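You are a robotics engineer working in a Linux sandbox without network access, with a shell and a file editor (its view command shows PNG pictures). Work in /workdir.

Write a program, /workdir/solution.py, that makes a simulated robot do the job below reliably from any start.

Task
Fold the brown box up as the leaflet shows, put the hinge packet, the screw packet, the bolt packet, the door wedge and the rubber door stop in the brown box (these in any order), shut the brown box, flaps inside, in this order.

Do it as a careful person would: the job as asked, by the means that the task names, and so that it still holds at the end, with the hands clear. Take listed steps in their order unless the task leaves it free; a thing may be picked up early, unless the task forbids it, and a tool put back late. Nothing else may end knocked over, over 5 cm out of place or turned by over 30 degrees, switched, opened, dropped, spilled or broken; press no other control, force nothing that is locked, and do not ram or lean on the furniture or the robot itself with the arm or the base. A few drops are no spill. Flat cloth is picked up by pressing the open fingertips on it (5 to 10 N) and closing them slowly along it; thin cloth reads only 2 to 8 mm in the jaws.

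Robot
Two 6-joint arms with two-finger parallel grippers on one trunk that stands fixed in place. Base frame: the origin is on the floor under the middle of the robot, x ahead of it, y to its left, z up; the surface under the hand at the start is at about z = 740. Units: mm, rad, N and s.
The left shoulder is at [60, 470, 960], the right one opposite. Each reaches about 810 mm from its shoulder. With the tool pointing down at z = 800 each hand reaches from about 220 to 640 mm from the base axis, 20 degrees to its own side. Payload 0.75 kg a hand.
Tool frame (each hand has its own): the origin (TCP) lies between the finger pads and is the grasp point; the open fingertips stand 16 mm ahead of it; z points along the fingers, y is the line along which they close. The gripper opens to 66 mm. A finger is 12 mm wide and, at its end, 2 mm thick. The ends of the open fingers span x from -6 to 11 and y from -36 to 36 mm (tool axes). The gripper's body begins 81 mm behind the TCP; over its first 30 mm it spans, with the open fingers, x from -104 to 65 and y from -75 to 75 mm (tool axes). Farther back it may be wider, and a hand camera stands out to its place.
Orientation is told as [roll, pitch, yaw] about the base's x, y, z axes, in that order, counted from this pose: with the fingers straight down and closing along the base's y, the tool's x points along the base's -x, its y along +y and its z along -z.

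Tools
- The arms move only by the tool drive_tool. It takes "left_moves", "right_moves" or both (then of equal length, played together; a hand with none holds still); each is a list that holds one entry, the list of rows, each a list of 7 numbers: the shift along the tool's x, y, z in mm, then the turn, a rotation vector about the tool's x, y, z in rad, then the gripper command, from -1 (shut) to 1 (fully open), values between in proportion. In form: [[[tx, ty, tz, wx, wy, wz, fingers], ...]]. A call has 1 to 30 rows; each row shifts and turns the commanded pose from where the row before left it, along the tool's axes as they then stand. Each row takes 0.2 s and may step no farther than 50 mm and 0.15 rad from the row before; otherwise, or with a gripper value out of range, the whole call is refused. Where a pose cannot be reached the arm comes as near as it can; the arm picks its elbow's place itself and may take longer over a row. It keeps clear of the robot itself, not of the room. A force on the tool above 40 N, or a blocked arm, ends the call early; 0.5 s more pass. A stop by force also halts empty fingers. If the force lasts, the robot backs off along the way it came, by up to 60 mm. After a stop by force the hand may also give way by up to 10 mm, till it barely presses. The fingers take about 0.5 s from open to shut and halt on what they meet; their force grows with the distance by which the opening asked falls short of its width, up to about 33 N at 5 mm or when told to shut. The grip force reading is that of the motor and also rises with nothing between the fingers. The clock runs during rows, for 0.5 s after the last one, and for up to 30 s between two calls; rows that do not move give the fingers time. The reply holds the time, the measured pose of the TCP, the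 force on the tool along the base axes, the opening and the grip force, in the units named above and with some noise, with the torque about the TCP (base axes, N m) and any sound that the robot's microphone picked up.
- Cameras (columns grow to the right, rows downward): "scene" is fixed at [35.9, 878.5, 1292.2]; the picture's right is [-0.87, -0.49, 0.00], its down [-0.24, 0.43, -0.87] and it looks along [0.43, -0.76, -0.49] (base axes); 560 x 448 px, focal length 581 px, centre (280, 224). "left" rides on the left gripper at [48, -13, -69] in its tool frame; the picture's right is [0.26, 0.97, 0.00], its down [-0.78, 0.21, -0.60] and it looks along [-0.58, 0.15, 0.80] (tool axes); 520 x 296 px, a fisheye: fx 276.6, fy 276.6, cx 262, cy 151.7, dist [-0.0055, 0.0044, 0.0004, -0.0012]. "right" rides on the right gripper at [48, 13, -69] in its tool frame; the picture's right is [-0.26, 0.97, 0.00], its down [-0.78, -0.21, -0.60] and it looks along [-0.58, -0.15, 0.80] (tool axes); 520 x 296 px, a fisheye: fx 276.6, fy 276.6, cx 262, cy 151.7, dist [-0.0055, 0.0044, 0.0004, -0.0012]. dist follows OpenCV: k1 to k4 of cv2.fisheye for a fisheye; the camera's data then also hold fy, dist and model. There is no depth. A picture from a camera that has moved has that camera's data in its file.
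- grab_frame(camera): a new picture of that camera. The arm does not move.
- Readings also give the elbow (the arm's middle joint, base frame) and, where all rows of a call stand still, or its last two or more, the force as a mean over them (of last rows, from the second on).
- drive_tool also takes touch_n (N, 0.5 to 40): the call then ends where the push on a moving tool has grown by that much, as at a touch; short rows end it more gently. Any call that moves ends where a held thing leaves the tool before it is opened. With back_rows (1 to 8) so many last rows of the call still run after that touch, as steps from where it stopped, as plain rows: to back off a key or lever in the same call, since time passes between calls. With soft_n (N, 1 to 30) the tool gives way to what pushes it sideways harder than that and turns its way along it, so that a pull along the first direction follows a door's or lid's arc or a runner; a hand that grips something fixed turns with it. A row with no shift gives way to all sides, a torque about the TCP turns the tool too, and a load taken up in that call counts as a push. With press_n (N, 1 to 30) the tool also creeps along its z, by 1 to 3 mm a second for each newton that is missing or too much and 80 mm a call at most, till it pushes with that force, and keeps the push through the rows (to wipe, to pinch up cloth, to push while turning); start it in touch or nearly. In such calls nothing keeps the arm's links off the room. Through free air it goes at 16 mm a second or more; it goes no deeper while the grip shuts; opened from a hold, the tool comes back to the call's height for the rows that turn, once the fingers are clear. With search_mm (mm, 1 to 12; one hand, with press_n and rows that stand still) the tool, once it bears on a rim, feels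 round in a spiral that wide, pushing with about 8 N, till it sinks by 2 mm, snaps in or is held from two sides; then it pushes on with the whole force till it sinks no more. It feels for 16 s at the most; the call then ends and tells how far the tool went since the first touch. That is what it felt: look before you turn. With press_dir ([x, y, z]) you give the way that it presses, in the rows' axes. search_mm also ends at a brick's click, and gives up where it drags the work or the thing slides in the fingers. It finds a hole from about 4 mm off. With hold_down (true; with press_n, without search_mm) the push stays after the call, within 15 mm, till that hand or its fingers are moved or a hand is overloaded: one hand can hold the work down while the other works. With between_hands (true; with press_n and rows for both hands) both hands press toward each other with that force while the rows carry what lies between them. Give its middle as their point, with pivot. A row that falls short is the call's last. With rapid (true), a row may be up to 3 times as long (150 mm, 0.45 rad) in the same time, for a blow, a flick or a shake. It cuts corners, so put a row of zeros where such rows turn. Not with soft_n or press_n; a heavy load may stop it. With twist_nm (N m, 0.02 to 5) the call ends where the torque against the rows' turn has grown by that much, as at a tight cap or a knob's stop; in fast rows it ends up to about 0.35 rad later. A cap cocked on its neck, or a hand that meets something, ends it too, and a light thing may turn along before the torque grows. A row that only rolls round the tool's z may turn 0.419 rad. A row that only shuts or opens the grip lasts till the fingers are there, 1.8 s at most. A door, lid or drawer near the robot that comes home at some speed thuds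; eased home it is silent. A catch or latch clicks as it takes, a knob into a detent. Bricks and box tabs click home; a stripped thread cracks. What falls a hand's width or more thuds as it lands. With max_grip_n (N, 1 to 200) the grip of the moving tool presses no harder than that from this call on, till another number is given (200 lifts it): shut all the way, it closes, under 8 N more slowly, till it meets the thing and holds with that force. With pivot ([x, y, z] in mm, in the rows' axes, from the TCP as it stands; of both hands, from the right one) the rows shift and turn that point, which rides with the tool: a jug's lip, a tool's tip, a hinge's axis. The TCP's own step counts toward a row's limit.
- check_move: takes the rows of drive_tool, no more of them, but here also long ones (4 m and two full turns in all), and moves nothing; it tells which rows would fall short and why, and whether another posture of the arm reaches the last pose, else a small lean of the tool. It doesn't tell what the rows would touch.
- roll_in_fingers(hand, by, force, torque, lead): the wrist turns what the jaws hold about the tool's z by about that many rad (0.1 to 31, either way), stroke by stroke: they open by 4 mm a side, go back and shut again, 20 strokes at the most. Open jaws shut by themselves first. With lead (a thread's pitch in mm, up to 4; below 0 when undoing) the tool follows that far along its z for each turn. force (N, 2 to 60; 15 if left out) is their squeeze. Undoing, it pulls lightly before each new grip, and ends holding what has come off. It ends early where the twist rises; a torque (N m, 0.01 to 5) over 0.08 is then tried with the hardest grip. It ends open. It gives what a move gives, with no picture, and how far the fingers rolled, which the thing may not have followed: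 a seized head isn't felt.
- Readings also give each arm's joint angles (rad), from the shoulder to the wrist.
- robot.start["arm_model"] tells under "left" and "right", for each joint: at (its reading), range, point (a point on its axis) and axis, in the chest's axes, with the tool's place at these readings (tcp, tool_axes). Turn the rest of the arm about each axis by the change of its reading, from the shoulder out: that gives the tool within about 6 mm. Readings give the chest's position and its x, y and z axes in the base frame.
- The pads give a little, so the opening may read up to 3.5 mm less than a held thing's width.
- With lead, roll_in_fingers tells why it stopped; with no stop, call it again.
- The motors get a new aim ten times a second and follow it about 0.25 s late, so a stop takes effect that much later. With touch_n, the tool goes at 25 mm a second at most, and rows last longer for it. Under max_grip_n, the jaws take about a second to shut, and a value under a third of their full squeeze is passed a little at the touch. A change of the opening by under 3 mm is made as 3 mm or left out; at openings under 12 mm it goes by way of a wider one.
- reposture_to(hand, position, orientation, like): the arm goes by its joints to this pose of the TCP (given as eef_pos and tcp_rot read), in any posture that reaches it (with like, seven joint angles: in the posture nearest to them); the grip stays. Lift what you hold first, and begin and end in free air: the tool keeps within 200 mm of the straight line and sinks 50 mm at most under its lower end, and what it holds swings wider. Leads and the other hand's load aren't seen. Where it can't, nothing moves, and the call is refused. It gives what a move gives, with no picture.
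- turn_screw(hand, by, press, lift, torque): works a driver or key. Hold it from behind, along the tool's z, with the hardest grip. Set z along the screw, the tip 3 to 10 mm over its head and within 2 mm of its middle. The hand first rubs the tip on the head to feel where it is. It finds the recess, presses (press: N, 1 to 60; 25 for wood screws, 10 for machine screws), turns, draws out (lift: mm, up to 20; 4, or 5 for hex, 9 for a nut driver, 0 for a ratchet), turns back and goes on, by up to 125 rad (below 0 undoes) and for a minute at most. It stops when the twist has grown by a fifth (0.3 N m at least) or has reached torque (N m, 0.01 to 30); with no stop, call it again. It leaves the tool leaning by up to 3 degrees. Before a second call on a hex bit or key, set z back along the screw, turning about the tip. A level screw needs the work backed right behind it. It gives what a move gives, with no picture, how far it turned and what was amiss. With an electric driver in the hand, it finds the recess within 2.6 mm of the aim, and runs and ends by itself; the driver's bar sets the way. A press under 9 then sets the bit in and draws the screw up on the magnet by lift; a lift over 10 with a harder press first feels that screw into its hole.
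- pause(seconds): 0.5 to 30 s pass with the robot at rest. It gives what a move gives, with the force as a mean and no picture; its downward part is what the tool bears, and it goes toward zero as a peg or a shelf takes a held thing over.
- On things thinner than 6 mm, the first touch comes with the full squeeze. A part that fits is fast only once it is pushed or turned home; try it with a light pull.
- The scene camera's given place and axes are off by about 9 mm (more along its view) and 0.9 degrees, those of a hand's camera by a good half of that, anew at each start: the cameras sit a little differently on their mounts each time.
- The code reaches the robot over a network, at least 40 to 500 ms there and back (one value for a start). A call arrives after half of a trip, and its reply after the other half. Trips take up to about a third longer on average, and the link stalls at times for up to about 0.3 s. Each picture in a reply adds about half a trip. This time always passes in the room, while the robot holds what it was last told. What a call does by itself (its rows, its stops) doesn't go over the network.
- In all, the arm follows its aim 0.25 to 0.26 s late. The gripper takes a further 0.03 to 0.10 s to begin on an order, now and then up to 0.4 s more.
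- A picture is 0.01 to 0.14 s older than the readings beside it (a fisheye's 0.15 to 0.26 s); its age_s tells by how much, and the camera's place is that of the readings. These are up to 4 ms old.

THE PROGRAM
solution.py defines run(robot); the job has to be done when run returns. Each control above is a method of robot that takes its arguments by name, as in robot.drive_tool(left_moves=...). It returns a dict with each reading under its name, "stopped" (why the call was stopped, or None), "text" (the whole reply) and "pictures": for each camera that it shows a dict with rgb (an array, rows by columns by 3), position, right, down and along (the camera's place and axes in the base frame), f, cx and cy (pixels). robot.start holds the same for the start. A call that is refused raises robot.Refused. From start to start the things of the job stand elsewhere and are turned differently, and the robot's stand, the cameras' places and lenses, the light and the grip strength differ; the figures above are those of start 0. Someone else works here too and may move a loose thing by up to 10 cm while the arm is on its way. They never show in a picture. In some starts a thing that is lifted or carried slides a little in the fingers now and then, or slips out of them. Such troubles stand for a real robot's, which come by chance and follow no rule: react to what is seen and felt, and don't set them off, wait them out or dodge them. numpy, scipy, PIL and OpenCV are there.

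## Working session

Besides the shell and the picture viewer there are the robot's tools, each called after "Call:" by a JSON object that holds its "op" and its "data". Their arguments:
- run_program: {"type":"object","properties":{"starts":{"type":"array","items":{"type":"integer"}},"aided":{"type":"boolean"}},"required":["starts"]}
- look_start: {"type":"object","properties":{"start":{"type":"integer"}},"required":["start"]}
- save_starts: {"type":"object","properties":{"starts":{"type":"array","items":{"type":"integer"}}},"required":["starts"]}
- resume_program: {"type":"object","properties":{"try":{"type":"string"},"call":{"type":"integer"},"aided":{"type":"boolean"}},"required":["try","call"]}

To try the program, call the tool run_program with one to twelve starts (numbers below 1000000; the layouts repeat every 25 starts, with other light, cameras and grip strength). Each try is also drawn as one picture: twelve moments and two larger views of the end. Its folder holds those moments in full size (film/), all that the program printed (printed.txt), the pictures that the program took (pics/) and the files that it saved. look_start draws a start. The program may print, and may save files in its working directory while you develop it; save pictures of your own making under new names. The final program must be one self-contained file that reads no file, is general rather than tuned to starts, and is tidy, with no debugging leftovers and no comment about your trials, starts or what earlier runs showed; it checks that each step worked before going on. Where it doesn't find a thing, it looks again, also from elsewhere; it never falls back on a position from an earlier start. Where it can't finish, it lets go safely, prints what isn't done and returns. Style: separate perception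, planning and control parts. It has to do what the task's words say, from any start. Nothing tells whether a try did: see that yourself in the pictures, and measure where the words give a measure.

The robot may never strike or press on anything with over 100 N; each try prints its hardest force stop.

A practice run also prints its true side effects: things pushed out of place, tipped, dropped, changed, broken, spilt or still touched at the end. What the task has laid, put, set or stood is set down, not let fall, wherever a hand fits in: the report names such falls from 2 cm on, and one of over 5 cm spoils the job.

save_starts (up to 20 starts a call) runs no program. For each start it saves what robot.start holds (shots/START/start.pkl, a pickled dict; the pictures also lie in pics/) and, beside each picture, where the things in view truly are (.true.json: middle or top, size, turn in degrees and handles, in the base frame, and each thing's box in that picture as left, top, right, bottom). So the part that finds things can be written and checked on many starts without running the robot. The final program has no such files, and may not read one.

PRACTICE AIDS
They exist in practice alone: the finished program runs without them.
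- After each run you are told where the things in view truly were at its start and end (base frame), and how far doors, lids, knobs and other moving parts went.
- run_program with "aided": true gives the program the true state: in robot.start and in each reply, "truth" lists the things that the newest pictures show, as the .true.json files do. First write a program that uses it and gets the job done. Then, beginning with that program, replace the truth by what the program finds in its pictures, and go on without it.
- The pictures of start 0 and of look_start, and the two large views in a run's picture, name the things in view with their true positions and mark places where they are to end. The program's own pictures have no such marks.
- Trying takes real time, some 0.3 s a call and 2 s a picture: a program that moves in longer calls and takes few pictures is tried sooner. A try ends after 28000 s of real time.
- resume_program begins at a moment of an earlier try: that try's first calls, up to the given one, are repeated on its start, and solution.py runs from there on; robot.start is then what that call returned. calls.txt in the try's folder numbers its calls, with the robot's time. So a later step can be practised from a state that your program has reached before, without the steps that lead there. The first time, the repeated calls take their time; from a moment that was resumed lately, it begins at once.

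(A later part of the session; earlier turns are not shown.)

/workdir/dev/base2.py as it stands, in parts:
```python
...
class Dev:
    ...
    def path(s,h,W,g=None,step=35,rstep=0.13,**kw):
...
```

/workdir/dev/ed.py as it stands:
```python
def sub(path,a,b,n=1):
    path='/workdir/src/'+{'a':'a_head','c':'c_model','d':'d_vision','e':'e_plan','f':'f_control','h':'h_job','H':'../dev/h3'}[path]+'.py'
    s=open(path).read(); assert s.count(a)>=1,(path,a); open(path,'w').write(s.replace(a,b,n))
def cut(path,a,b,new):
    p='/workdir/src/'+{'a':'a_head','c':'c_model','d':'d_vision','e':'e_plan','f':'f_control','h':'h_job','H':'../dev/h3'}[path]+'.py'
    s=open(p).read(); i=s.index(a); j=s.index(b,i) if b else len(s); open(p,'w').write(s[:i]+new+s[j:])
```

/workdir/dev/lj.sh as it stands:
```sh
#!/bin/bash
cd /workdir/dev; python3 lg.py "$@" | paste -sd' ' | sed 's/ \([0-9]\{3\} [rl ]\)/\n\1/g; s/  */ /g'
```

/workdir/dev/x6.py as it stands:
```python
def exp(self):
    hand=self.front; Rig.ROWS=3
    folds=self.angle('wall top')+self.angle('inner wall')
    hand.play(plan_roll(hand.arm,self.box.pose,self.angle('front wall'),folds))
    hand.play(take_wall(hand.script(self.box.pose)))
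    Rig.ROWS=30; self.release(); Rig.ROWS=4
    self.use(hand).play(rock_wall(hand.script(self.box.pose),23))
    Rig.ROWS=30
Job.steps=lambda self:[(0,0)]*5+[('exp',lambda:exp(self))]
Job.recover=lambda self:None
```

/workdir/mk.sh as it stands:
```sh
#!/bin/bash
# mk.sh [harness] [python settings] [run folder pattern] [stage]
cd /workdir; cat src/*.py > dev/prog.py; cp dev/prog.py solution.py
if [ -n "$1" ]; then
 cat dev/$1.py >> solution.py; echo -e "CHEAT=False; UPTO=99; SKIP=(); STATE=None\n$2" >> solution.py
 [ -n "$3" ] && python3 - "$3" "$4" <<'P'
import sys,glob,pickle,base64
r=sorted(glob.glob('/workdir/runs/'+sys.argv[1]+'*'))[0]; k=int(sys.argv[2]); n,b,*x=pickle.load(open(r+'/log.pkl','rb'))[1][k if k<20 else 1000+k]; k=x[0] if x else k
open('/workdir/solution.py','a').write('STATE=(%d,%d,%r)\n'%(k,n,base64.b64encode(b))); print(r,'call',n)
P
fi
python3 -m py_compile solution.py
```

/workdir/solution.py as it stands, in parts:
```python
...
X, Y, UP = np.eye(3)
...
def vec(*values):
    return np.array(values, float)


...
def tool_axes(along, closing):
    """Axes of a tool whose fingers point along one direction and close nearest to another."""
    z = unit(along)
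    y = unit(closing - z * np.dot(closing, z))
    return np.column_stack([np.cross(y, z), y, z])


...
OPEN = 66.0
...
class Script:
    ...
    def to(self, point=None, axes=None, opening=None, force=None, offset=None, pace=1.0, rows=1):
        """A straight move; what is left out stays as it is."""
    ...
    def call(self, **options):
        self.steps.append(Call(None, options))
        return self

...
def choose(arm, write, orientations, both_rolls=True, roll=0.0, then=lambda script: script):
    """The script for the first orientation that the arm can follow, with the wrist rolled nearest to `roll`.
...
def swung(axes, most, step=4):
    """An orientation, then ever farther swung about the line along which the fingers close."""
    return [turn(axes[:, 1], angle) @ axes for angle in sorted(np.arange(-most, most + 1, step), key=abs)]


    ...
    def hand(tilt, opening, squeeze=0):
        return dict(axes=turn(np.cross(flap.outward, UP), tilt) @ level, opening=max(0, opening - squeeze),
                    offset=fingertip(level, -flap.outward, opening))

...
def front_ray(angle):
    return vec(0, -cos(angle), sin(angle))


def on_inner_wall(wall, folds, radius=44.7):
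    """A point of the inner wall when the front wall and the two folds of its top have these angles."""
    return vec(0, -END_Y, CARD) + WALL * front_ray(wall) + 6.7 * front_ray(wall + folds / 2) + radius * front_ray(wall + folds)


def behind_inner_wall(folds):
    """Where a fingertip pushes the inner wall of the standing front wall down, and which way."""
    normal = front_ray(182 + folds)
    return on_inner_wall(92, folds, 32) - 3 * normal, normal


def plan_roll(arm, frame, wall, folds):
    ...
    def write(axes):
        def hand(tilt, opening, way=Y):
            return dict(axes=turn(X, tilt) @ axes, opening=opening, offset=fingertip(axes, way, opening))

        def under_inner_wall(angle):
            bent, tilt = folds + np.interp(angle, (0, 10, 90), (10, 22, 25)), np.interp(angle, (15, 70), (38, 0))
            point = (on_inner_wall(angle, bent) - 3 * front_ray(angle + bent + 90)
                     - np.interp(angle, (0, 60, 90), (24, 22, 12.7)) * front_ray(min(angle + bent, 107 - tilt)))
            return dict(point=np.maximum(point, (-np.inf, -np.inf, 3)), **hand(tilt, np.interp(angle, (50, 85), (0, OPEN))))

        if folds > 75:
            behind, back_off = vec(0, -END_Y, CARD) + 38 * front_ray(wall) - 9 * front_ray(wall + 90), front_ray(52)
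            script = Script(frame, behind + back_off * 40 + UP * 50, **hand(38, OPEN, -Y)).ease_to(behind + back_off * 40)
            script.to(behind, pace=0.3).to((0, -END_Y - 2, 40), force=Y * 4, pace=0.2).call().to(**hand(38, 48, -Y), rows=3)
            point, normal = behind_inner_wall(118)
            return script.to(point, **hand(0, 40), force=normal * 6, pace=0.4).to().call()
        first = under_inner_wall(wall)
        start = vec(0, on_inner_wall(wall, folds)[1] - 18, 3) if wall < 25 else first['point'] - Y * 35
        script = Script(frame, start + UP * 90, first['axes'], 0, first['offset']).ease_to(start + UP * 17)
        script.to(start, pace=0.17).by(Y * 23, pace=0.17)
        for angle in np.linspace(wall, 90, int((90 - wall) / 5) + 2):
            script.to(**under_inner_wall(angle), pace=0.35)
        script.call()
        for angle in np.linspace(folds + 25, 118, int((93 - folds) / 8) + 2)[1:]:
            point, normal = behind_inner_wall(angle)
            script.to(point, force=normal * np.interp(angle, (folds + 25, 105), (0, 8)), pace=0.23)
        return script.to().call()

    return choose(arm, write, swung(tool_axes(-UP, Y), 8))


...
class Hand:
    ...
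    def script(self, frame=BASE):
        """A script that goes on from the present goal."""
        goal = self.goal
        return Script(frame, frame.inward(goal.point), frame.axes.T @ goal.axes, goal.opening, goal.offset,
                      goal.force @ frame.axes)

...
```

```bash
cd /workdir; python3 - <<'E'
import sys; sys.path.insert(0,'dev')
from ed import *
sub('e','''def behind_inner_wall(folds):
    """Where a fingertip pushes the inner wall of the standing front wall down, and which way."""
    normal = front_ray(182 + folds)
    return on_inner_wall(92, folds, 32) - 3 * normal, normal
''','''def behind_inner_wall(folds, radius=32):
    """Where a fingertip pushes the inner wall of the standing front wall down, and which way."""
    normal = front_ray(182 + folds)
    return on_inner_wall(92, folds, radius) - 3 * normal, normal
''')
cut('e','''        for angle in np.linspace(wall, 90, int((90 - wall) / 5) + 2):''','''    return choose(arm, write, swung(tool_axes(-UP, Y), 8))''','''        for angle in np.linspace(wall, 70, int((70 - wall) / 5) + 2):
            script.to(**under_inner_wall(angle), pace=0.35)
        script.to(behind_inner_wall(folds + 20, 16)[0], **hand(0, OPEN), force=vec(0, 3, -3), pace=0.17).call()
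        for angle in np.linspace(folds + 20, 108, 9)[1:]:
            script.to(behind_inner_wall(angle, 14)[0], force=vec(0, 4, np.interp(angle, (folds + 20, 85), (-3, -18))))
        point, normal = behind_inner_wall(118)
        return script.to().call().to(point, force=normal * 8, pace=0.12).to().call()

''')
E
./mk.sh h3 "SPY={5:WALLS+('left side','right side','left front ear','right front ear')}" 070_start49 257; cat dev/x6.py >> solution.py
```

```text
/workdir/runs/070_start49 call 257
```

Call:
{"op": "resume_program", "data": {"try": "070_start49", "call": 257, "aided": true}}

```text
start 49: the program ran to its end; ended at 740 s after 84 calls; force stops 0; side effects: kit box front is still touched; kit box inner is still touched; picture: runs/072_start49/film.png
truly, at the start (base frame, mm): brown box middle [458.0, 38.0, 741.0], turned 165.0 degrees; hinge packet middle [429.0, 379.0, 749.0], turned 146.0 degrees; brown box inside top [458.0, 37.0, 743.0], turned 165.0 degrees; screw packet middle [535.0, 305.0, 750.0], turned -151.0 degrees; bolt packet middle [244.0, 422.0, 749.0], turned 70.0 degrees; door wedge middle [395.0, -388.0, 750.0], turned -118.0 degrees; rubber door stop middle [582.0, -386.0, 750.0], turned -121.0 degrees; brown box right front ear middle [360.0, 176.0, 741.0], turned to -0.0 degrees (shut 90.0, open 0.0); brown box inner wall middle [499.0, 193.0, 741.0], turned to -0.0 degrees (shut 90.0, open 0.0); brown box wall top middle [492.0, 167.0, 741.0], turned to -0.0 degrees (shut 90.0, open 0.0); brown box front wall middle [485.0, 141.0, 741.0], turned to -0.0 degrees (shut 90.0, open 0.0); brown box right side middle [332.0, 72.0, 741.0], turned to 0.0 degrees (shut 90.0, open 0.0); brown box right back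 ear middle [305.0, -29.0, 741.0], turned to 0.0 degrees (shut 90.0, open 0.0); brown box right lid wing middle [288.0, -133.0, 741.0], turned to 0.0 degrees (shut 90.0, open 0.0); brown box left front ear middle [612.0, 109.0, 741.0], turned to -0.0 degrees (shut 90.0, open 0.0); brown box back wall middle [431.0, -64.0, 741.0], turned to -0.0 degrees (shut 90.0, open 0.0)
truly, at the end (base frame, mm): brown box middle [399.0, 51.0, 745.0], turned -180.0 degrees; hinge packet middle [429.0, 379.0, 749.0], turned 146.0 degrees; brown box inside top [399.0, 49.0, 746.0], turned -180.0 degrees; screw packet middle [535.0, 305.0, 750.0], turned -151.0 degrees; bolt packet middle [294.0, 424.0, 749.0], turned 90.0 degrees; door wedge middle [399.0, -419.0, 750.0], turned 180.0 degrees; rubber door stop middle [582.0, -386.0, 750.0], turned -121.0 degrees; brown box front wall middle [399.0, 133.0, 766.0], turned to 90.0 degrees (shut 90.0, open 0.0); brown box inner wall middle [399.0, 127.0, 769.0], turned to 111.3 degrees (shut 90.0, open 0.0); brown box wall top middle [399.0, 131.0, 791.0], turned to 68.8 degrees (shut 90.0, open 0.0); brown box left front ear middle [477.0, 130.0, 766.0], turned to 89.6 degrees (shut 90.0, open 0.0); brown box right front ear middle [321.0, 130.0, 766.0], turned to 89.6 degrees (shut 90.0, open 0.0); brown box left side middle [506.0, 52.0, 769.0], turned to 88.3 degrees (shut 90.0, open 0.0); brown box right side middle [292.0, 52.0, 769.0], turned to 88.3 degrees (shut 90.0, open 0.0); brown box left back ear middle [479.0, -29.0, 772.0], turned to 83.7 degrees (shut 90.0, open 0.0); brown box right back ear middle [319.0, -29.0, 772.0], turned to 84.3 degrees (shut 90.0, open 0.0)
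truly, parts that move: brown box right front ear turns from 90 (shut) to 0 (open) degrees: -0 at the start, -0 to 94.3 on the way, 89.6 at the end; brown box inner wall turns from 90 (shut) to 0 (open) degrees: -0 at the start, -0 to 111.3 on the way, 111.3 at the end; brown box wall top turns from 90 (shut) to 0 (open) degrees: -0 at the start, -0 to 89 on the way, 68.8 at the end; brown box front wall turns from 90 (shut) to 0 (open) degrees: -0 at the start, -0 to 90.7 on the way, 90 at the end; brown box right side turns from 90 (shut) to 0 (open) degrees: 0 at the start, 0 to 89.1 on the way, 88.3 at the end; brown box right back ear turns from 90 (shut) to 0 (open) degrees: 0 at the start, 0 to 84.7 on the way, 84.3 at the end; brown box right lid wing turns from 90 (shut) to 0 (open) degrees: 0 at the start, 0 to 0 on the way, 0 at the end; brown box left front ear turns from 90 (shut) to 0 (open) degrees: -0 at the start, -0 to 94.8 on the way, 89.6 at the end
```

```bash
cd /workdir; R=$(ls -d runs/* | tail -1); cat $R/out.txt | cut -c1-150; dev/lj.sh ${R#runs/} 284 420 lm | cut -c1-190 | grep " l "
```

```text
start 22:02:58
== 5 exp call 257 t None real 0 cpu 1
   ! 312 stopped in row 2 (left hand): the held thing left the tool; the commanded pose is now the measured one None
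== end call 341 t 739.3 real 195 cpu 3 rows 133
284 l [-3 -122 59] [-3 -122 59] z[0 18] F[6 -8 1] w0.0 g25 -> 399,54,741 y180 t0 iw40.9 wt22.7 fw37.9 fle83.7 rfe84.5 ls85.3
286 l [-5 -113 63] [-5 -112 63] z[0 13] F[7 -9 5] w1.4 g0 -> 399,54,741 y180 t0 iw43.2 wt23.7 fw48.0 fle83.7 rfe84.5 ls85.3
288 l [-5 -116 64] [-5 -102 66] z[0 8] F[7 -8 4] w14.4 g0 -> 399,54,741 y180 t0 iw44.2 wt24.5 fw56.3 fle84.3 rfe85.0 ls84.9
290 l [-5 -119 68] [-5 -91 69] z[-0 3] F[7 -7 4] w28.1 g0 -> 399,54,741 y180 t0 iw42.3 wt23.3 fw66.6 fle85.8 rfe86.4 ls84.2
292 l [-5 -125 70] [-5 -78 70] z[-0 1] F[2 -4 7] w46.4 g0 -> 399,54,741 y180 t0 iw40.7 wt22.0 fw78.1 fle87.7 rfe88.0 ls83.9
294 l [-5 -130 66] [-4 -65 67] z[-0 1] F[-2 -1 7] w65.9 g0 -> 399,54,741 y180 t0 wt21.9 iw40.7 fw90.0 fle90.7 rfe90.2 ls83.9
296 l [-5 -126 56] [-4 -60 57] z[-0 1] F[-1 -3 9] w66.0 g0 -> 399,54,741 y180 t0 wt35.3 iw54.0 fw90.6 fle92.7 rfe91.8 ls83.9
298 l [-4 -125 47] [-4 -59 48] z[-0 1] F[-5 0 10] w66.0 g0 -> 399,54,741 y180 t0 wt57.5 fw90.7 iw56.5 fle94.8 rfe94.3 ls85.3
300 l [-3 -125 43] [-2 -59 43] z[-0 1] F[-4 1 11] w66.0 g0 -> 399,54,741 y180 t0 wt60.0 fw90.7 iw63.7 fle94.1 rfe94.1 ls85.9
302 l [1 -123 35] [2 -57 34] z[1 -1] F[3 -3 7] w66.0 g0 -> 399,54,741 y180 t0 wt72.9 fw87.9 iw63.1 fle90.3 rfe90.3 ls87.4
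304 l [0 -121 32] [1 -55 31] z[1 -1] F[5 -3 6] w66.0 g0 -> 399,54,741 y180 t0 wt75.2 fw87.6 iw62.6 fle89.8 rfe89.8 ls87.7
306 l [-1 -97 30] [-1 -56 30] z[1 -1] F[5 -4 4] w41.2 g1 -> 399,55,741 y180 t0 wt75.0 iw66.1 fw87.3 fle89.3 rfe89.3 ls87.8
308 l [-1 -93 23] [-1 -59 23] z[1 -1] F[-2 3 6] w33.3 g2 -> 399,55,741 y180 t0 iw69.3 wt82.3 fw88.0 fle89.4 rfe89.4 ls88.5
310 l [-1 -86 19] [-0 -63 19] z[0 -0] F[-2 3 4] w23.5 g1 -> 399,55,741 y180 t0 iw73.5 fw88.3 wt84.9 fle89.5 rfe89.5 ls88.7
312 l [-0 -86 18] [0 -66 18] z[1 -0] F[3 -5 0] w19.7 g2 stopped in row 2 (left hand): the held thing left the tool; -> 399,56,741 y-180 t0 iw77.5 fw88.6 wt85.9 fle89.6 rfe89.6 ls88.8
314 l [-1 -85 18] [-0 -66 18] z[-0 0] F[-4 6 0] w19.7 g2 -> 399,55,741 y180 t0 iw77.3 fw88.6 wt86.1 fle89.6 rfe89.6 ls88.9
316 l [-2 -85 16] [-2 -62 16] z[-1 1] F[5 -5 7] w23.6 g3 -> 399,55,741 y180 t0 iw72.3 fw88.7 wt86.3 fle89.8 rfe89.8 ls88.9
318 l [-3 -85 11] [-2 -62 12] z[-1 1] F[5 -6 7] w23.6 g3 -> 399,55,741 y180 t0 iw72.2 fw88.6 wt88.8 fle89.6 rfe89.6 ls89.0
332 l [-3 -88 7] [-3 -60 4] z[-0 -6] F[4 -6 4] w27.2 g3 -> 400,57,741 y180 t0 iw71.4 fw88.5 wt87.1 fle89.5 rfe89.5 ls88.9 rs88.9
334 l [-3 -88 8] [-3 -60 4] z[-0 -7] F[6 -7 7] w27.7 g4 -> 400,57,741 y180 t0 iw71.8 fw89.3 wt86.4 fle90.4 rfe90.4 ls88.9 rs88.9
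336 l [-4 -80 6] [-4 -71 5] z[-1 -6] F[-5 6 2] w8.6 g32 -> 400,50,741 y180 t0 fw90.3 iw110.5 wt69.6 fle89.8 rfe89.8 ls88.3 rs88.4
338 l [-2 -80 5] [-2 -72 5] z[-1 -1] F[-5 6 0] w8.2 g30 -> 399,51,742 y180 t0 fw90.0 iw111.2 wt68.8 fle89.6 rfe89.6 ls88.3 rs88.3
340 l [-2 -80 5] [-2 -72 5] z[-1 2] F[-6 5 0] w8.1 g30 -> 399,51,745 y-180 t2 fw90.0 iw111.3 wt68.8 fle89.6 rfe89.6 ls88.3 rs88.3
```

```bash
cd /workdir && wc -l src/* && cat mk.sh && cat src/h_job*
```

```text
   203 src/a_head.py
   173 src/c_model.py
   405 src/d_vision.py
   657 src/e_plan.py
   234 src/f_control.py
   665 src/h_job.py
  2337 total
#!/bin/bash
# mk.sh [harness] [python settings] [run folder pattern] [stage]
cd /workdir; cat src/*.py > dev/prog.py; cp dev/prog.py solution.py
if [ -n "$1" ]; then
 cat dev/$1.py >> solution.py; echo -e "CHEAT=False; UPTO=99; SKIP=(); STATE=None\n$2" >> solution.py
 [ -n "$3" ] && python3 - "$3" "$4" <<'P'
import sys,glob,pickle,base64
r=sorted(glob.glob('/workdir/runs/'+sys.argv[1]+'*'))[0]; k=int(sys.argv[2]); n,b,*x=pickle.load(open(r+'/log.pkl','rb'))[1][k if k<20 else 1000+k]; k=x[0] if x else k
open('/workdir/solution.py','a').write('STATE=(%d,%d,%r)\n'%(k,n,base64.b64encode(b))); print(r,'call',n)
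P
fi
python3 -m py_compile solution.py


# ======================================================================================
# The job
# ======================================================================================

# Where the box stands for each kind of work: x, and y toward the shoulder of the hand on its front wall's side.
AT_FRONT, FOR_BACK_EARS, AT_BACK, FOR_PACKING, FOR_SHUTTING = (395, 60), (382, -25), (395, -25), (385, 5), (400, 5)

# Where each fitting goes: how far toward the robot, how far toward the lid, and the turn of its length.
PLACES = {'door wedge': (-26, 50, 0), 'rubber door stop': (56, 38, 90),
          'hinge packet': (-54, -16, 90), 'bolt packet': (1, -16, 90), 'screw packet': (55, -24, 90)}


class Job:
    """The steps of the task. Each looks at what it has done and tries again where that falls short."""

    def __init__(self, robot):
        self.rig = Rig(robot)
        self._box = None
        self.near = 1                   # the sign of the box's side that faces the robot
        self.holder = None              # the hand that holds the box still
        self.fittings = {}              # those that are still to be packed, as last seen
        self.packed = {}                # those in the box, with their poses in its frame

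    @property
    def box(self):
        return self._box

    @box.setter
    def box(self, box):
        self._box, self.rig.obstacle = box, footprint(box)

    @property
    def front(self):
        """The hand on the front wall's side."""
        return self.rig.hands[self.near < 0]

    @property
    def back(self):
        return self.rig.hands[self.near > 0]

    def other(self, hand):
        return self.rig.hands[hand is self.rig.left]

    def angle(self, hinge):
        return self.box.angles.get(hinge, 0.0)

    def expect(self, angles):
        self.box = Box(self.box.pose, {**self.box.angles, **angles})

    def station(self, place):
        return Pose.on_table(place[0], place[1] * self.near, 90 + 90 * self.near)

    # ---- Moving about

    def rise(self, hand, height):
        lift = height - hand.goal.point[2]
        if lift > 0:
            inward = unit((hand.arm.shoulder - hand.goal.point) * (1, 1, 0)) * max(0, hand.arm.stretch(tool_of(hand.goal)) - 550)
            hand.play(hand.script().by(UP * min(lift, 45)).by(UP * max(0, lift - 45) + inward))

    def park(self, hand):
        rest = vec(340, 400 * hand.arm.side, 970)
        if np.linalg.norm(hand.goal.point - rest) > 1:
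            self.rise(hand, TABLE + 70)
            hand.play(Script(BASE, rest, DOWN))

    def use(self, hand):
        """Get the other hand out of the way, unless it holds the box."""
        if self.other(hand) is not self.holder:
            self.park(self.other(hand))
        return hand

    def let_go(self, hand):
        """Stop pushing, open the fingers and back off along them."""
        script = hand.script().by(UP * 2, force=0 * UP, rows=3).to(rows=2)
        cramped = hand is self.holder or self.packed
        script.to(opening=np.clip(hand.reading('width') + 12, 36, OPEN) if cramped else OPEN, rows=3)
        hand.play(script.by(UP * 8, pace=0.2).by(unit(UP - script.last.axes[:, 2]) * 60).call())
        hand.carrying = 0.0
        if hand is self.holder:
            self.holder = None

    def release(self):
        if self.holder:
            self.let_go(self.holder)

    def hold(self, hand, script):
        self.use(hand)
        self.holder = hand
        hand.play(script)

    def recover(self):
        """After a mishap: both hands off the work and out of the way."""
        for hand in self.rig.hands:
            hand.queue = []
            tip = hand.tool.outward(TIP)
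            if tip[2] < max(TABLE + 70, headroom(self.rig.obstacle, tip)) or hand is self.holder:
                self.let_go(hand)
        self.holder = None
        for hand in self.rig.hands:
            self.park(hand)

    def attempt(self, act, what, recheck=None):
        """Try an action; after a mishap `recheck` finds out how things stand."""
        try:
            act()
        except Trouble as trouble:
            print(f'{what}: {trouble}')
            self.recover()
            if recheck:
                recheck()

    def until(self, done, act, tries, what, recheck=None):
        """Repeat an action till its aim is reached."""
        for _ in range(tries):
            if done():
                return
            self.attempt(act, what, recheck)
        if not done():
            raise Trouble(what + ' did not succeed')

    def fold(self, hand, hinge, least, act, tries):
        """Work on a crease till it stays at an angle; `least` gives that angle for each try, the last for all further."""
        aims = list(np.atleast_1d(least))

        def next_try():
            if len(aims) > 1:
                aims.pop(0)
            act()

        def recheck():
            middle = Shape(self.box.angles).places[hinge].outward(PANELS[hinge].outline).mean(0)
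            self.look(hand, middle * (0.6, 0.8, 0), PANELS[hinge].outward, [between(hinge, 0, 110)])

        self.until(lambda: self.angle(hinge) > aims[0], next_try, tries, 'folding the ' + hinge, recheck)

    # ---- Seeing the box

    def view(self, hand, frame, target, axes, distance, both_rolls=True):
        self.use(hand)
        hand.play(plan_look(hand.arm, frame, vec(*target), axes, distance, hand.joints[5] / 2, both_rolls))
        view = hand.view()
        if self.holder and self.holder is not hand:
            view.hide(self.holder.tool, self.holder.reading('width'))
        return view

    def look(self, hand, target, closing=X, doubts=(), along=-UP):
        """Find the box and the angles in doubt; look from farther off if it is not where it should be.

        A hand that leans has its camera on the lower side, from where heights show best.
        """
        for distance, shift in ((280, 24), (360, 48), (420, 130)):
            axes = tool_axes(along, closing)
            view = self.view(hand, self.box.pose, target, rolled(axes) if axes[2, 0] > 0.2 else axes, distance, abs(axes[2, 0]) < 0.2)
            fit = locate_box(view, self.box, doubts, shift)
            if fit.support > 0.7 and fit.count > 25:
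                self.box = fit.box
                return view
            closing = np.cross(UP, closing)
        raise Trouble('the box is not to be seen')

    def calibrate(self):
        """Find the blank, and by looking at it from many sides how both arms misread their poses."""
        self.rig.together({hand: Script(BASE, (340, 400 * hand.arm.side, 970), DOWN) for hand in self.rig.hands})
        calibration = Calibration([hand.arm for hand in self.rig.hands])
        for hand in self.rig.hands:
            for x, y in ((350, 30), (400, 120), (400, -60)):
                view = self.view(hand, BASE, (x, y * hand.arm.side, TABLE), DOWN, 400)
                fit = track_flat_blank(view, calibration.blank, 56) if calibration.blank else None
                if not fit or fit.support < 0.75:
                    fit = find_flat_blank(view)
                if fit.support > 0.75 and fit.count > 60:
                    calibration.add(view, fit)
                    break
            else:
                raise Trouble('the flat box is not to be seen')
            for count, script in enumerate(plan_calibration(hand.arm, calibration.blank, 8)):
                hand.adopt()
                hand.play(script)
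                view = hand.view()
                fit = track_flat_blank(view, calibration.blank, 42 if count < 4 else 21)
                if fit.support > 0.75 and fit.count > 35:
                    calibration.add(view, fit)
            calibration.add_fingertips(hand.arm)
            hand.adopt()
        self.box = Box(calibration.blank, {})
        self.near = 1 if abs(self.box.pose.yaw) > 90 else -1

    # ---- Folding

    def arrange(self, place, hand, plan=lambda box: None):
        """Drag the box to a station, or as near to it as lets a plan be carried out, unless it stands well."""
        def works(pose):
            return is_possible(plan, Box(pose, self.box.angles))

        spots = {shift: self.station((place[0] + shift, place[1])) for shift in range(-30, 37, 6)}
        for _ in range(3):
            off = spots[0].inverse().then(self.box.pose)
            at_station = abs(off.origin[0]) < 32 and abs(off.origin[1]) < 22 and abs(off.yaw) < 6
            if at_station and works(self.box.pose):
                return
            good = {shift for shift, spot in spots.items() if works(spot)}
            if at_station and not good:
                return
            self.release()
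            best = min(list(spots)[1:-1], key=lambda shift: abs(shift) - 100 * (shift in good)
                       - 30 * len(good & {shift - 6, shift + 6}))
            for dragger in (hand, self.other(hand)):
                try:
                    script = plan_drag(dragger.arm, self.box, spots[best])
                    break
                except OutOfReach:
                    continue
            else:
                return
            self.use(dragger).play(script)
            self.box = Box(spots[best], self.box.angles)
            self.look(hand, (0, -30 if hand is self.front else 110, 0))

    def stroke(self, hand, flap, angle, peak):
        """One stroke on a flap that lies on the table or leans over it; returns how far it was bent."""
        pinch = plan_pinch(hand.arm, self.box.pose, flap, angle, peak)
        self.use(hand).play(pinch)
        stand = stand_for(flap, angle)
        if angle < 33:
            stand = np.clip(hand.reading('width') + 0.5 - reach_of(flap, angle), stand - 7, stand + 5)
        hand.play(add_stroke(hand.script(self.box.pose), flap, angle, stand, peak))
        return sum(crease_stroke(flap.length, angle, stand, peak), [])[-1][1]

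    def crease(self, hand, hinge, along, peak, place=None):
        """A stroke on a flap, with the box at a station if one is given, and a look at the result."""
        flap = flap_of(hinge, along)
        if place:
            self.arrange(place, hand, lambda box: plan_pinch(hand.arm, box.pose, flap, max(0, self.angle(hinge)), peak))
        angle = max(0, self.angle(hinge))
        rest = max(angle, rest_after(self.stroke(hand, flap, angle, peak)))
        self.expect({hinge: rest})
        self.look(hand, flap.hinge, flap.outward, [between(hinge, max(0, angle - 10), rest + 15)],
                  -UP - flap.outward * 0.3 * (rest < 55))

    def crease_first_side(self):
        """Work on whichever side can be reached where the blank lies."""
        for side in sorted((self.near, -self.near), key=lambda side: -round(self.angle(sided('side', side)) / 10)):
            for hand, along in sorted(((self.front, -60), (self.back, 60)), key=lambda choice: np.linalg.norm(
                    self.box.pose.outward(Y * choice[1]) - choice[0].arm.shoulder)):
                try:
                    return self.crease(hand, sided('side', side), along, 160)
                except OutOfReach:
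                    continue
        raise OutOfReach('no side of the blank can be reached')

    def raise_sides(self):
        hand, helper = self.front, self.back
        sides = [sided('side', side) for side in (self.near, -self.near)]

        def overbend(name):
            def plan(box):
                return plan_overbend(hand.arm, box.pose, flap_of(name, -30), self.angle(name))

            self.arrange(AT_FRONT, hand, plan)
            if not self.holder:
                self.hold(helper, plan_hold(helper.arm, self.box.pose, 150, Y * 0.4))
                self.look(hand, (0, -40, 0))
            hand.play(plan(self.box))
            self.expect({name: 87})
            self.look(hand, (0, -40, 0), doubts=[between(name, 70, 100)])

        self.until(lambda: max(map(self.angle, sides)) > 60, self.crease_first_side, 12, 'raising a side',
                   lambda: self.look(hand, (0, 0, 0), doubts=[between(name, 0, 80) for name in sides]))
        for name in sides:
            self.fold(hand, name, 60, lambda: self.crease(hand, name, -60, 160, AT_FRONT), 12)
        for name in sides:
            self.fold(hand, name, (84, 84, 82, 79), lambda: overbend(name), 5)
        self.release()

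    def fold_ears(self, end):
        """The two ears at the back (1) or at the front (-1)."""
        hand, place = (self.back, FOR_BACK_EARS) if end > 0 else (self.front, AT_FRONT)
        helper = self.other(hand)

        def fold(side, name):
            self.arrange(place, hand, lambda box: plan_ear(hand.arm, box, side, end, 168))
            if not self.holder:
                self.hold(helper, plan_hold(helper.arm, self.box.pose, -35 if end > 0 else 150, -Y * 0.4 * end))
                self.look(hand, (0, 80 * end, 10))
            hand.play(plan_ear(hand.arm, self.box, side, end, 168))
            self.expect({name: 86})
            self.look(hand, (0, 80 * end, 10), doubts=[between(name, 0, 115)])

        for side in (self.near, -self.near):
            name = sided('back ear' if end > 0 else 'front ear', side)
            self.fold(hand, name, (78, 78, 72), lambda: fold(side, name), 5)
        self.release()

    def roll_front_wall(self):
        hand, helper = self.front, self.back
        hinges = ('front wall', 'wall top', 'inner wall')
        rolled_up = dict(zip(hinges, (90, 87, 93)))

        def folds():
            return self.angle('wall top') + self.angle('inner wall')

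        def look_at_top():
            options = [dict(zip(hinges, (0, total * 0.8, total * 0.2))) for total in range(0, 50, 3)]
            self.look(hand, (0, -140, 0), X, [options], -UP + Y * 0.3)

        def crease():
            flap = flap_of('wall top', 0)
            self.arrange(AT_FRONT, hand, lambda box: plan_pinch(hand.arm, box.pose, flap, 0, 130))
            self.stroke(hand, flap, max(0, folds()), 130)
            look_at_top()

        def look_at_wall():
            options = [dict(zip(hinges, (wall, total * share, total * (1 - share)))) for wall in range(0, 61, 10)
                       for total, share in ((15, 0.9), (30, 0.8), (50, 0.7), (75, 0.6), (100, 0.5), (115, 0.45))]
< truncated lines 338-392 >
...n_steady(self.front.arm, self.box, self.near))

    def look_at_lid(self):
        """With the lid anywhere between lying and upright."""
        options = [{'back wall': wall, 'lid': lid} for wall in range(0, 61, 5) for lid in range(0, wall + 1, 8)]
        self.look(self.front, (0, 60, 40), X, [options])

    def raise_back_wall(self):
        def lift():
            self.arrange(FOR_SHUTTING, self.front, lambda box: plan_break_back_wall(self.back.arm, box, self.near))
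            if not self.holder:
                self.steady()
                self.look(self.back, (0, 190, 0))
            self.back.play(plan_break_back_wall(self.back.arm, self.box, self.near))
            self.expect({'back wall': 22})
            self.look(self.back, (0, 170, 40), doubts=[between('back wall', 0, 50)])

        def stand_up():
            if not self.holder:
                self.arrange(FOR_SHUTTING, self.front)
                self.steady()
            script = push_lid(plan_raise_lid(self.back.arm, self.box, 112).call(), 112, 45, 0)
            self.back.play(script.by(Y * 50).by(UP * 60))
            self.expect({'back wall': 38, 'lid': 6})
            self.release()
            self.look_at_lid()

        self.until(lambda: self.angle('back wall') > 14, lift, 4, 'lifting the lid', self.look_at_lid)
        self.until(lambda: self.angle('back wall') + self.angle('lid') > 33, stand_up, 3, 'raising the back wall', self.look_at_lid)

    def shut(self):
        front, back = self.front, self.back

        def look():
            tucked = [{'back wall': 88, 'lid': lid, 'lid flap': 88} for lid in range(78, 97, 2)]
            ajar = [{'back wall': wall, 'lid': lid, 'lid flap': 62} for wall in (35, 45, 55, 70) for lid in range(wall - 35, wall + 11, 6)]
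            self.look(front, (0, -60, 30), X, [tucked + ajar], back_ray(-62))

        def close():
            self.arrange(FOR_SHUTTING, front)
            self.steady()
            back.play(plan_raise_lid(back.arm, self.box, 135))
            self.release()
            front.play(Script(self.box.pose, (0, -150, 130), from_the_front(45)))
            back.play(push_lid(back.script(self.box.pose), 135, 157, 3))
            self.holder = back
            self.expect({'back wall': 90, 'lid': 66})
            view = self.view(front, self.box.pose, (0, -65, 60), from_the_front(55), 230, both_rolls=False)
            fit = locate_box(view, self.box, [between('lid', 58, 74), between('lid flap', 45, 90)], 18)
            if fit.support > 0.6:
                self.box = fit.box
            front.play(plan_tuck(front.arm, self.box))
            lid = self.angle('lid')
            self.rig.together({front: follow_flap(front.script(self.box.pose), self.box, lid, lid + 12),
                               back: push_lid(back.script(self.box.pose), 157, 169, 4)})
            front.play(front.script(self.box.pose).by((0, -12, 4), force=0 * UP, pace=0.3).by((0, -50, 40)))
            script = push_lid(back.script(self.box.pose), 169, 181, 8).to(rows=2).call()
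            back.play(script.to(force=0 * UP).by(UP * 20, pace=0.15).by(UP * 80))
            self.holder = None
            self.expect({'back wall': 88, 'lid': 91, 'lid flap': 86})
            look()

        def press():
            self.use(front).play(plan_press(front.arm, self.box.pose, vec(0, -55, 55), 12))
            look()

        def bent():
            return self.angle('back wall') + self.angle('lid')

        self.until(lambda: bent() > 173, lambda: press() if bent() > 162 else close(), 5, 'shutting the lid', look)

    # ---- The fittings

    def hand_for(self, fitting):
        return min(self.rig.hands, key=lambda hand: np.linalg.norm(fitting.pose.origin - hand.arm.shoulder))

    def sight(self, view, name):
        """A fitting as it lies on the table, on the floor of the box or on another one in there."""
        fitting = find_fitting(view, name, TABLE + CARD)
        if not fitting:
            fitting = find_fitting(view, name, TABLE + 22)
            return fitting if fitting and self.is_inside(fitting) else None
        return fitting

    def survey(self, names):
        """Look over the table till the named fittings are found."""
        missing = set(names)
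        for name in names:
            self.fittings.pop(name, None)
        for x, y, closing in ((430, 400, X), (330, 400, Y), (560, 330, Y), (450, 280, -X), (450, 520, X), (540, 80, Y), (330, 100, Y)):
            for hand in self.rig.hands:
                if any((name in PACKETS) == (hand is self.rig.left) for name in missing) or (missing and y < 300):
                    view = self.view(hand, BASE, (x, y * hand.arm.side, TABLE), tool_axes(-UP, closing), 380)
                    for name in list(missing):
                        fitting = self.sight(view, name)
                        if fitting:
                            self.fittings[name] = fitting
                            missing.remove(name)
        if missing:
            raise Trouble('not to be seen: ' + ', '.join(sorted(missing)))

    def examine(self, name):
        """Take a close look at a fitting, and look for it anew if it has gone."""
        for _ in range(3):
            if name not in self.fittings:
                self.survey([name])
            known = self.fittings.pop(name)
            hand = self.hand_for(known)
            for distance in (170, 300):
                view = self.view(hand, BASE, known.pose.origin + UP * 10, tool_axes(-UP, known.pose.axes[:, 1]), distance)
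                fitting = self.sight(view, name)
                if fitting:
                    self.fittings[name] = fitting
                    if np.linalg.norm(fitting.pose.origin - known.pose.origin) < 40:
                        return fitting
                    break
        raise Trouble(f'the {name} is not to be seen from close by')

    def others(self, name):
        """The corners of all other fittings."""
        return ([fitting.corners for fitting in self.fittings.values() if fitting.name != name]
                + [self.box.pose.outward(fitting.corners) for fitting in self.packed.values()])

    def is_inside(self, fitting):
        x, y, _ = self.box.pose.inward(fitting.corners).T
        return np.abs(x).max() < SIDE_X + 4 and -END_Y < y.min() and y.max() < END_Y + 2

    def lies_well(self, fitting):
        """Whether a fitting is on the floor of the box, clear of where the lid's flap and wings come down."""
        x, y, z = self.box.pose.inward(fitting.corners).T
        return np.abs(x).max() < 90 and -66 < y.min() and y.max() < 75 and z.min() < 10

    def set_down(self, hand, script, careful=True):
        """Carry what the hand holds to where a script ends, and let go of it if it is at the right height."""
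        self.rise(hand, script.goals[-1].point[2] + 36)
        hand.play(script)
        if hand.reading('width') < hand.carrying - 9:
            raise Slipped('the fitting is no longer in the fingers')
        if careful and hand.miss[2] > 12:
            raise Trouble('the fitting has landed on something')
        opening, hand.carrying = min(OPEN, hand.carrying + 9), 0.0
        hand.play(hand.script().to(opening=opening, rows=3).by(UP * 25, pace=0.4).by(UP * 50))

    def transfer(self, fitting, targets, height, lean):
        """Pick a fitting up and set it down in one of the target poses."""
        name, hand = fitting.name, self.hand_for(fitting)
        obstacles = self.others(name) + (walls_of(self.box) if self.is_inside(fitting) else [])
        move = plan_transfer(hand.arm, fitting, targets, obstacles, height, lean)
        hand.play(move.pick)
        if hand.miss[2] > 7:
            raise Trouble('a finger has landed on something')
        hand.play(hand.script().grip())
        if abs(hand.reading('width') - move.width + 2) > 6:
            raise Trouble(f'the {name} is not in the fingers')
        hand.carrying = move.width
        try:
            self.set_down(hand, move.place)
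        except Slipped:
            self.fittings[name] = fitting._replace(pose=Pose(vec(*hand.tool.origin[:2], TABLE), fitting.pose.axes))
            raise
        except Trouble:
            self.set_down(hand, move.put_back, careful=False)
            raise
        self.fittings[name] = fitting._replace(pose=move.target)

    def slide(self, fitting, shift):
        self.hand_for(fitting).play(plan_draw(self.hand_for(fitting).arm, fitting, shift))
        self.fittings[fitting.name] = fitting._replace(pose=Pose(fitting.pose.origin + shift, fitting.pose.axes))

    def draw_near(self, fitting):
        """Slide a fitting that cannot be taken where it lies toward the middle of the hand's reach."""
        way = unit((vec(400, 430 * self.hand_for(fitting).arm.side, 0) - fitting.pose.origin) * (1, 1, 0))
        obstacles = self.others(fitting.name) + [footprint(self.box)]
        shifts = [turn(UP, angle) @ way * length for length in (110, 70) for angle in (0, 20, -20, 40, -40)]

        def room(shift):
            swept = np.vstack([fitting.corners + shift / 3, fitting.corners + shift])
            return min(20, *(gap(swept, obstacle) for obstacle in obstacles))

        self.slide(fitting, max(shifts, key=room))
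        self.examine(fitting.name)

    def work_zone(self):
        """Where the blank and the hands will be during the folding."""
        flat = [self.box.pose] + [self.station(place) for place in (AT_FRONT, AT_BACK)]
        return np.vstack([*(footprint(Box(pose, {})) for pose in flat),
                          self.station(AT_FRONT).outward([(-20, -215, 0), (20, -215, 0)])])

    def set_aside(self, fitting, zone):
        """Move a fitting to a free spot outside a zone, from where it is easily packed."""
        side, others = self.hand_for(fitting).arm.side, self.others(fitting.name)
        spots = [Pose.on_table(x, y * side, yaw) for x in range(300, 541, 20) for y in range(320, 541, 20)
                 for yaw in ((90, -90) if fitting.name in PACKETS else (0, 180))]

        def cost(spot):
            corners = fitting._replace(pose=spot).corners
            room = min(gap(corners, zone) - 10, *(gap(corners, other) for other in others))
            return 30 * max(0, 40 - room) + np.linalg.norm(spot.origin - fitting.pose.origin)

        try:
            self.transfer(fitting, sorted(spots, key=cost)[:2], 62 if self.is_inside(fitting) else 40, 40)
        except OutOfReach:
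            self.draw_near(fitting)

    def places_for(self, fitting, pose):
        """Both ways for a fitting to lie in the box: at its own place, or as near to it as the others leave room."""
        def place(x, y, yaw):
            return Pose(vec(x * self.near, y, 2 * CARD), turn(UP, yaw))

        def cost(spot):
            corners = fitting._replace(pose=place(*spot)).corners
            beyond = max(np.abs(corners[:, 0]).max() - 88, np.abs(corners[:, 1] - 2).max() - 64)
            room = min((gap(corners, other.corners) for other in self.packed.values()), default=9)
            return 50 * (max(0, beyond) + max(0, 5 - room)) + np.linalg.norm(np.subtract(spot, own) * (1, 1, 0.2))

        own = PLACES[fitting.name]
        spots = [(x, y, yaw) for x in range(-72, 73, 6) for y in range(-48, 55, 6) for yaw in (0, 90)]
        x, y, yaw = own if cost(own) < 250 else min(spots, key=cost)
        return [pose.then(place(x, y, yaw + flip)) for flip in (0, 180)]

    def plan_packing(self, fitting, pose):
        return plan_transfer(self.hand_for(fitting).arm, fitting, self.places_for(fitting, pose), [], 62, 15)

    def clear_table(self):
        """Move the fittings that are in the way of the folding, or that could not be packed from where they lie."""
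        zone = self.work_zone()

        def is_ready(name):
            fitting = self.fittings.get(name)
            if not fitting or gap(fitting.corners, zone) < 28:
                return False
            return is_possible(self.plan_packing, fitting, self.station((FOR_PACKING[0] - 18, FOR_PACKING[1])))

        self.survey(list(STANCES))
        for name in sorted(STANCES, key=lambda name: -gap(self.fittings[name].corners, zone)):
            self.until(lambda: is_ready(name), lambda: self.set_aside(self.examine(name), zone), 6, f'moving the {name} aside')
        self.look(self.front, (0, 0, 0))

    def pack(self):
        tries = dict.fromkeys(PLACES, 0)

        def note(fitting):
            """Count a fitting as packed if it lies well, or is at least inside and cannot be set right."""
            self.packed.pop(fitting.name, None)
            self.fittings[fitting.name] = fitting
            if self.lies_well(fitting) or (tries[fitting.name] > 5 and self.is_inside(fitting)):
                self.packed[fitting.name] = self.fittings.pop(fitting.name)._replace(
                    pose=self.box.pose.inverse().then(fitting.pose))

        def put_next():
            name = min((name for name in PLACES if name not in self.packed), key=lambda name: tries[name] // 4)
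            tries[name] += 1
            known = self.fittings.get(name)
            self.arrange(FOR_PACKING, self.front, lambda box: known and self.plan_packing(known, box.pose))
            fitting = self.examine(name)
            note(fitting)
            if name in self.packed:
                return
            places = self.places_for(fitting, self.box.pose)
            try:
                self.transfer(fitting, places, 62, 15)
            except OutOfReach:
                if not self.is_inside(fitting):
                    return self.set_aside(fitting, footprint(self.box))
                self.slide(fitting, (places[0].origin - fitting.pose.origin) * (1, 1, 0))
            view = self.look(self.hand_for(fitting), (0, 0, 15), Y, [between('back wall', 15, 45)])
            for seen in filter(None, [self.sight(view, each) for each in (name, *self.packed)]):
                note(seen)

        self.until(lambda: len(self.packed) == len(PLACES), put_next, 30, 'packing the fittings', self.look_at_lid)

    def steps(self):
        return [('find the box', self.calibrate),
                ('make room for folding', self.clear_table),
                ('raise the sides', self.raise_sides),
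                ('fold the back ears in', lambda: self.fold_ears(1)),
                ('fold the front ears in', lambda: self.fold_ears(-1)),
                ('roll the front wall', self.roll_front_wall),
                ('fold the wings and the flap of the lid', self.fold_lid_flaps),
                ('raise the back wall and the lid', self.raise_back_wall),
                ('put the fittings in the box', self.pack),
                ('shut the box', self.shut)]


def run(robot):
    job = Job(robot)
    steps = job.steps()
    try:
        while steps:
            steps[0][1]()
            steps.pop(0)
    except (Trouble, robot.Refused) as trouble:
        print(f'Stopped: {trouble}. Not done: ' + '; '.join(name for name, _ in steps))
    job.recover()
```

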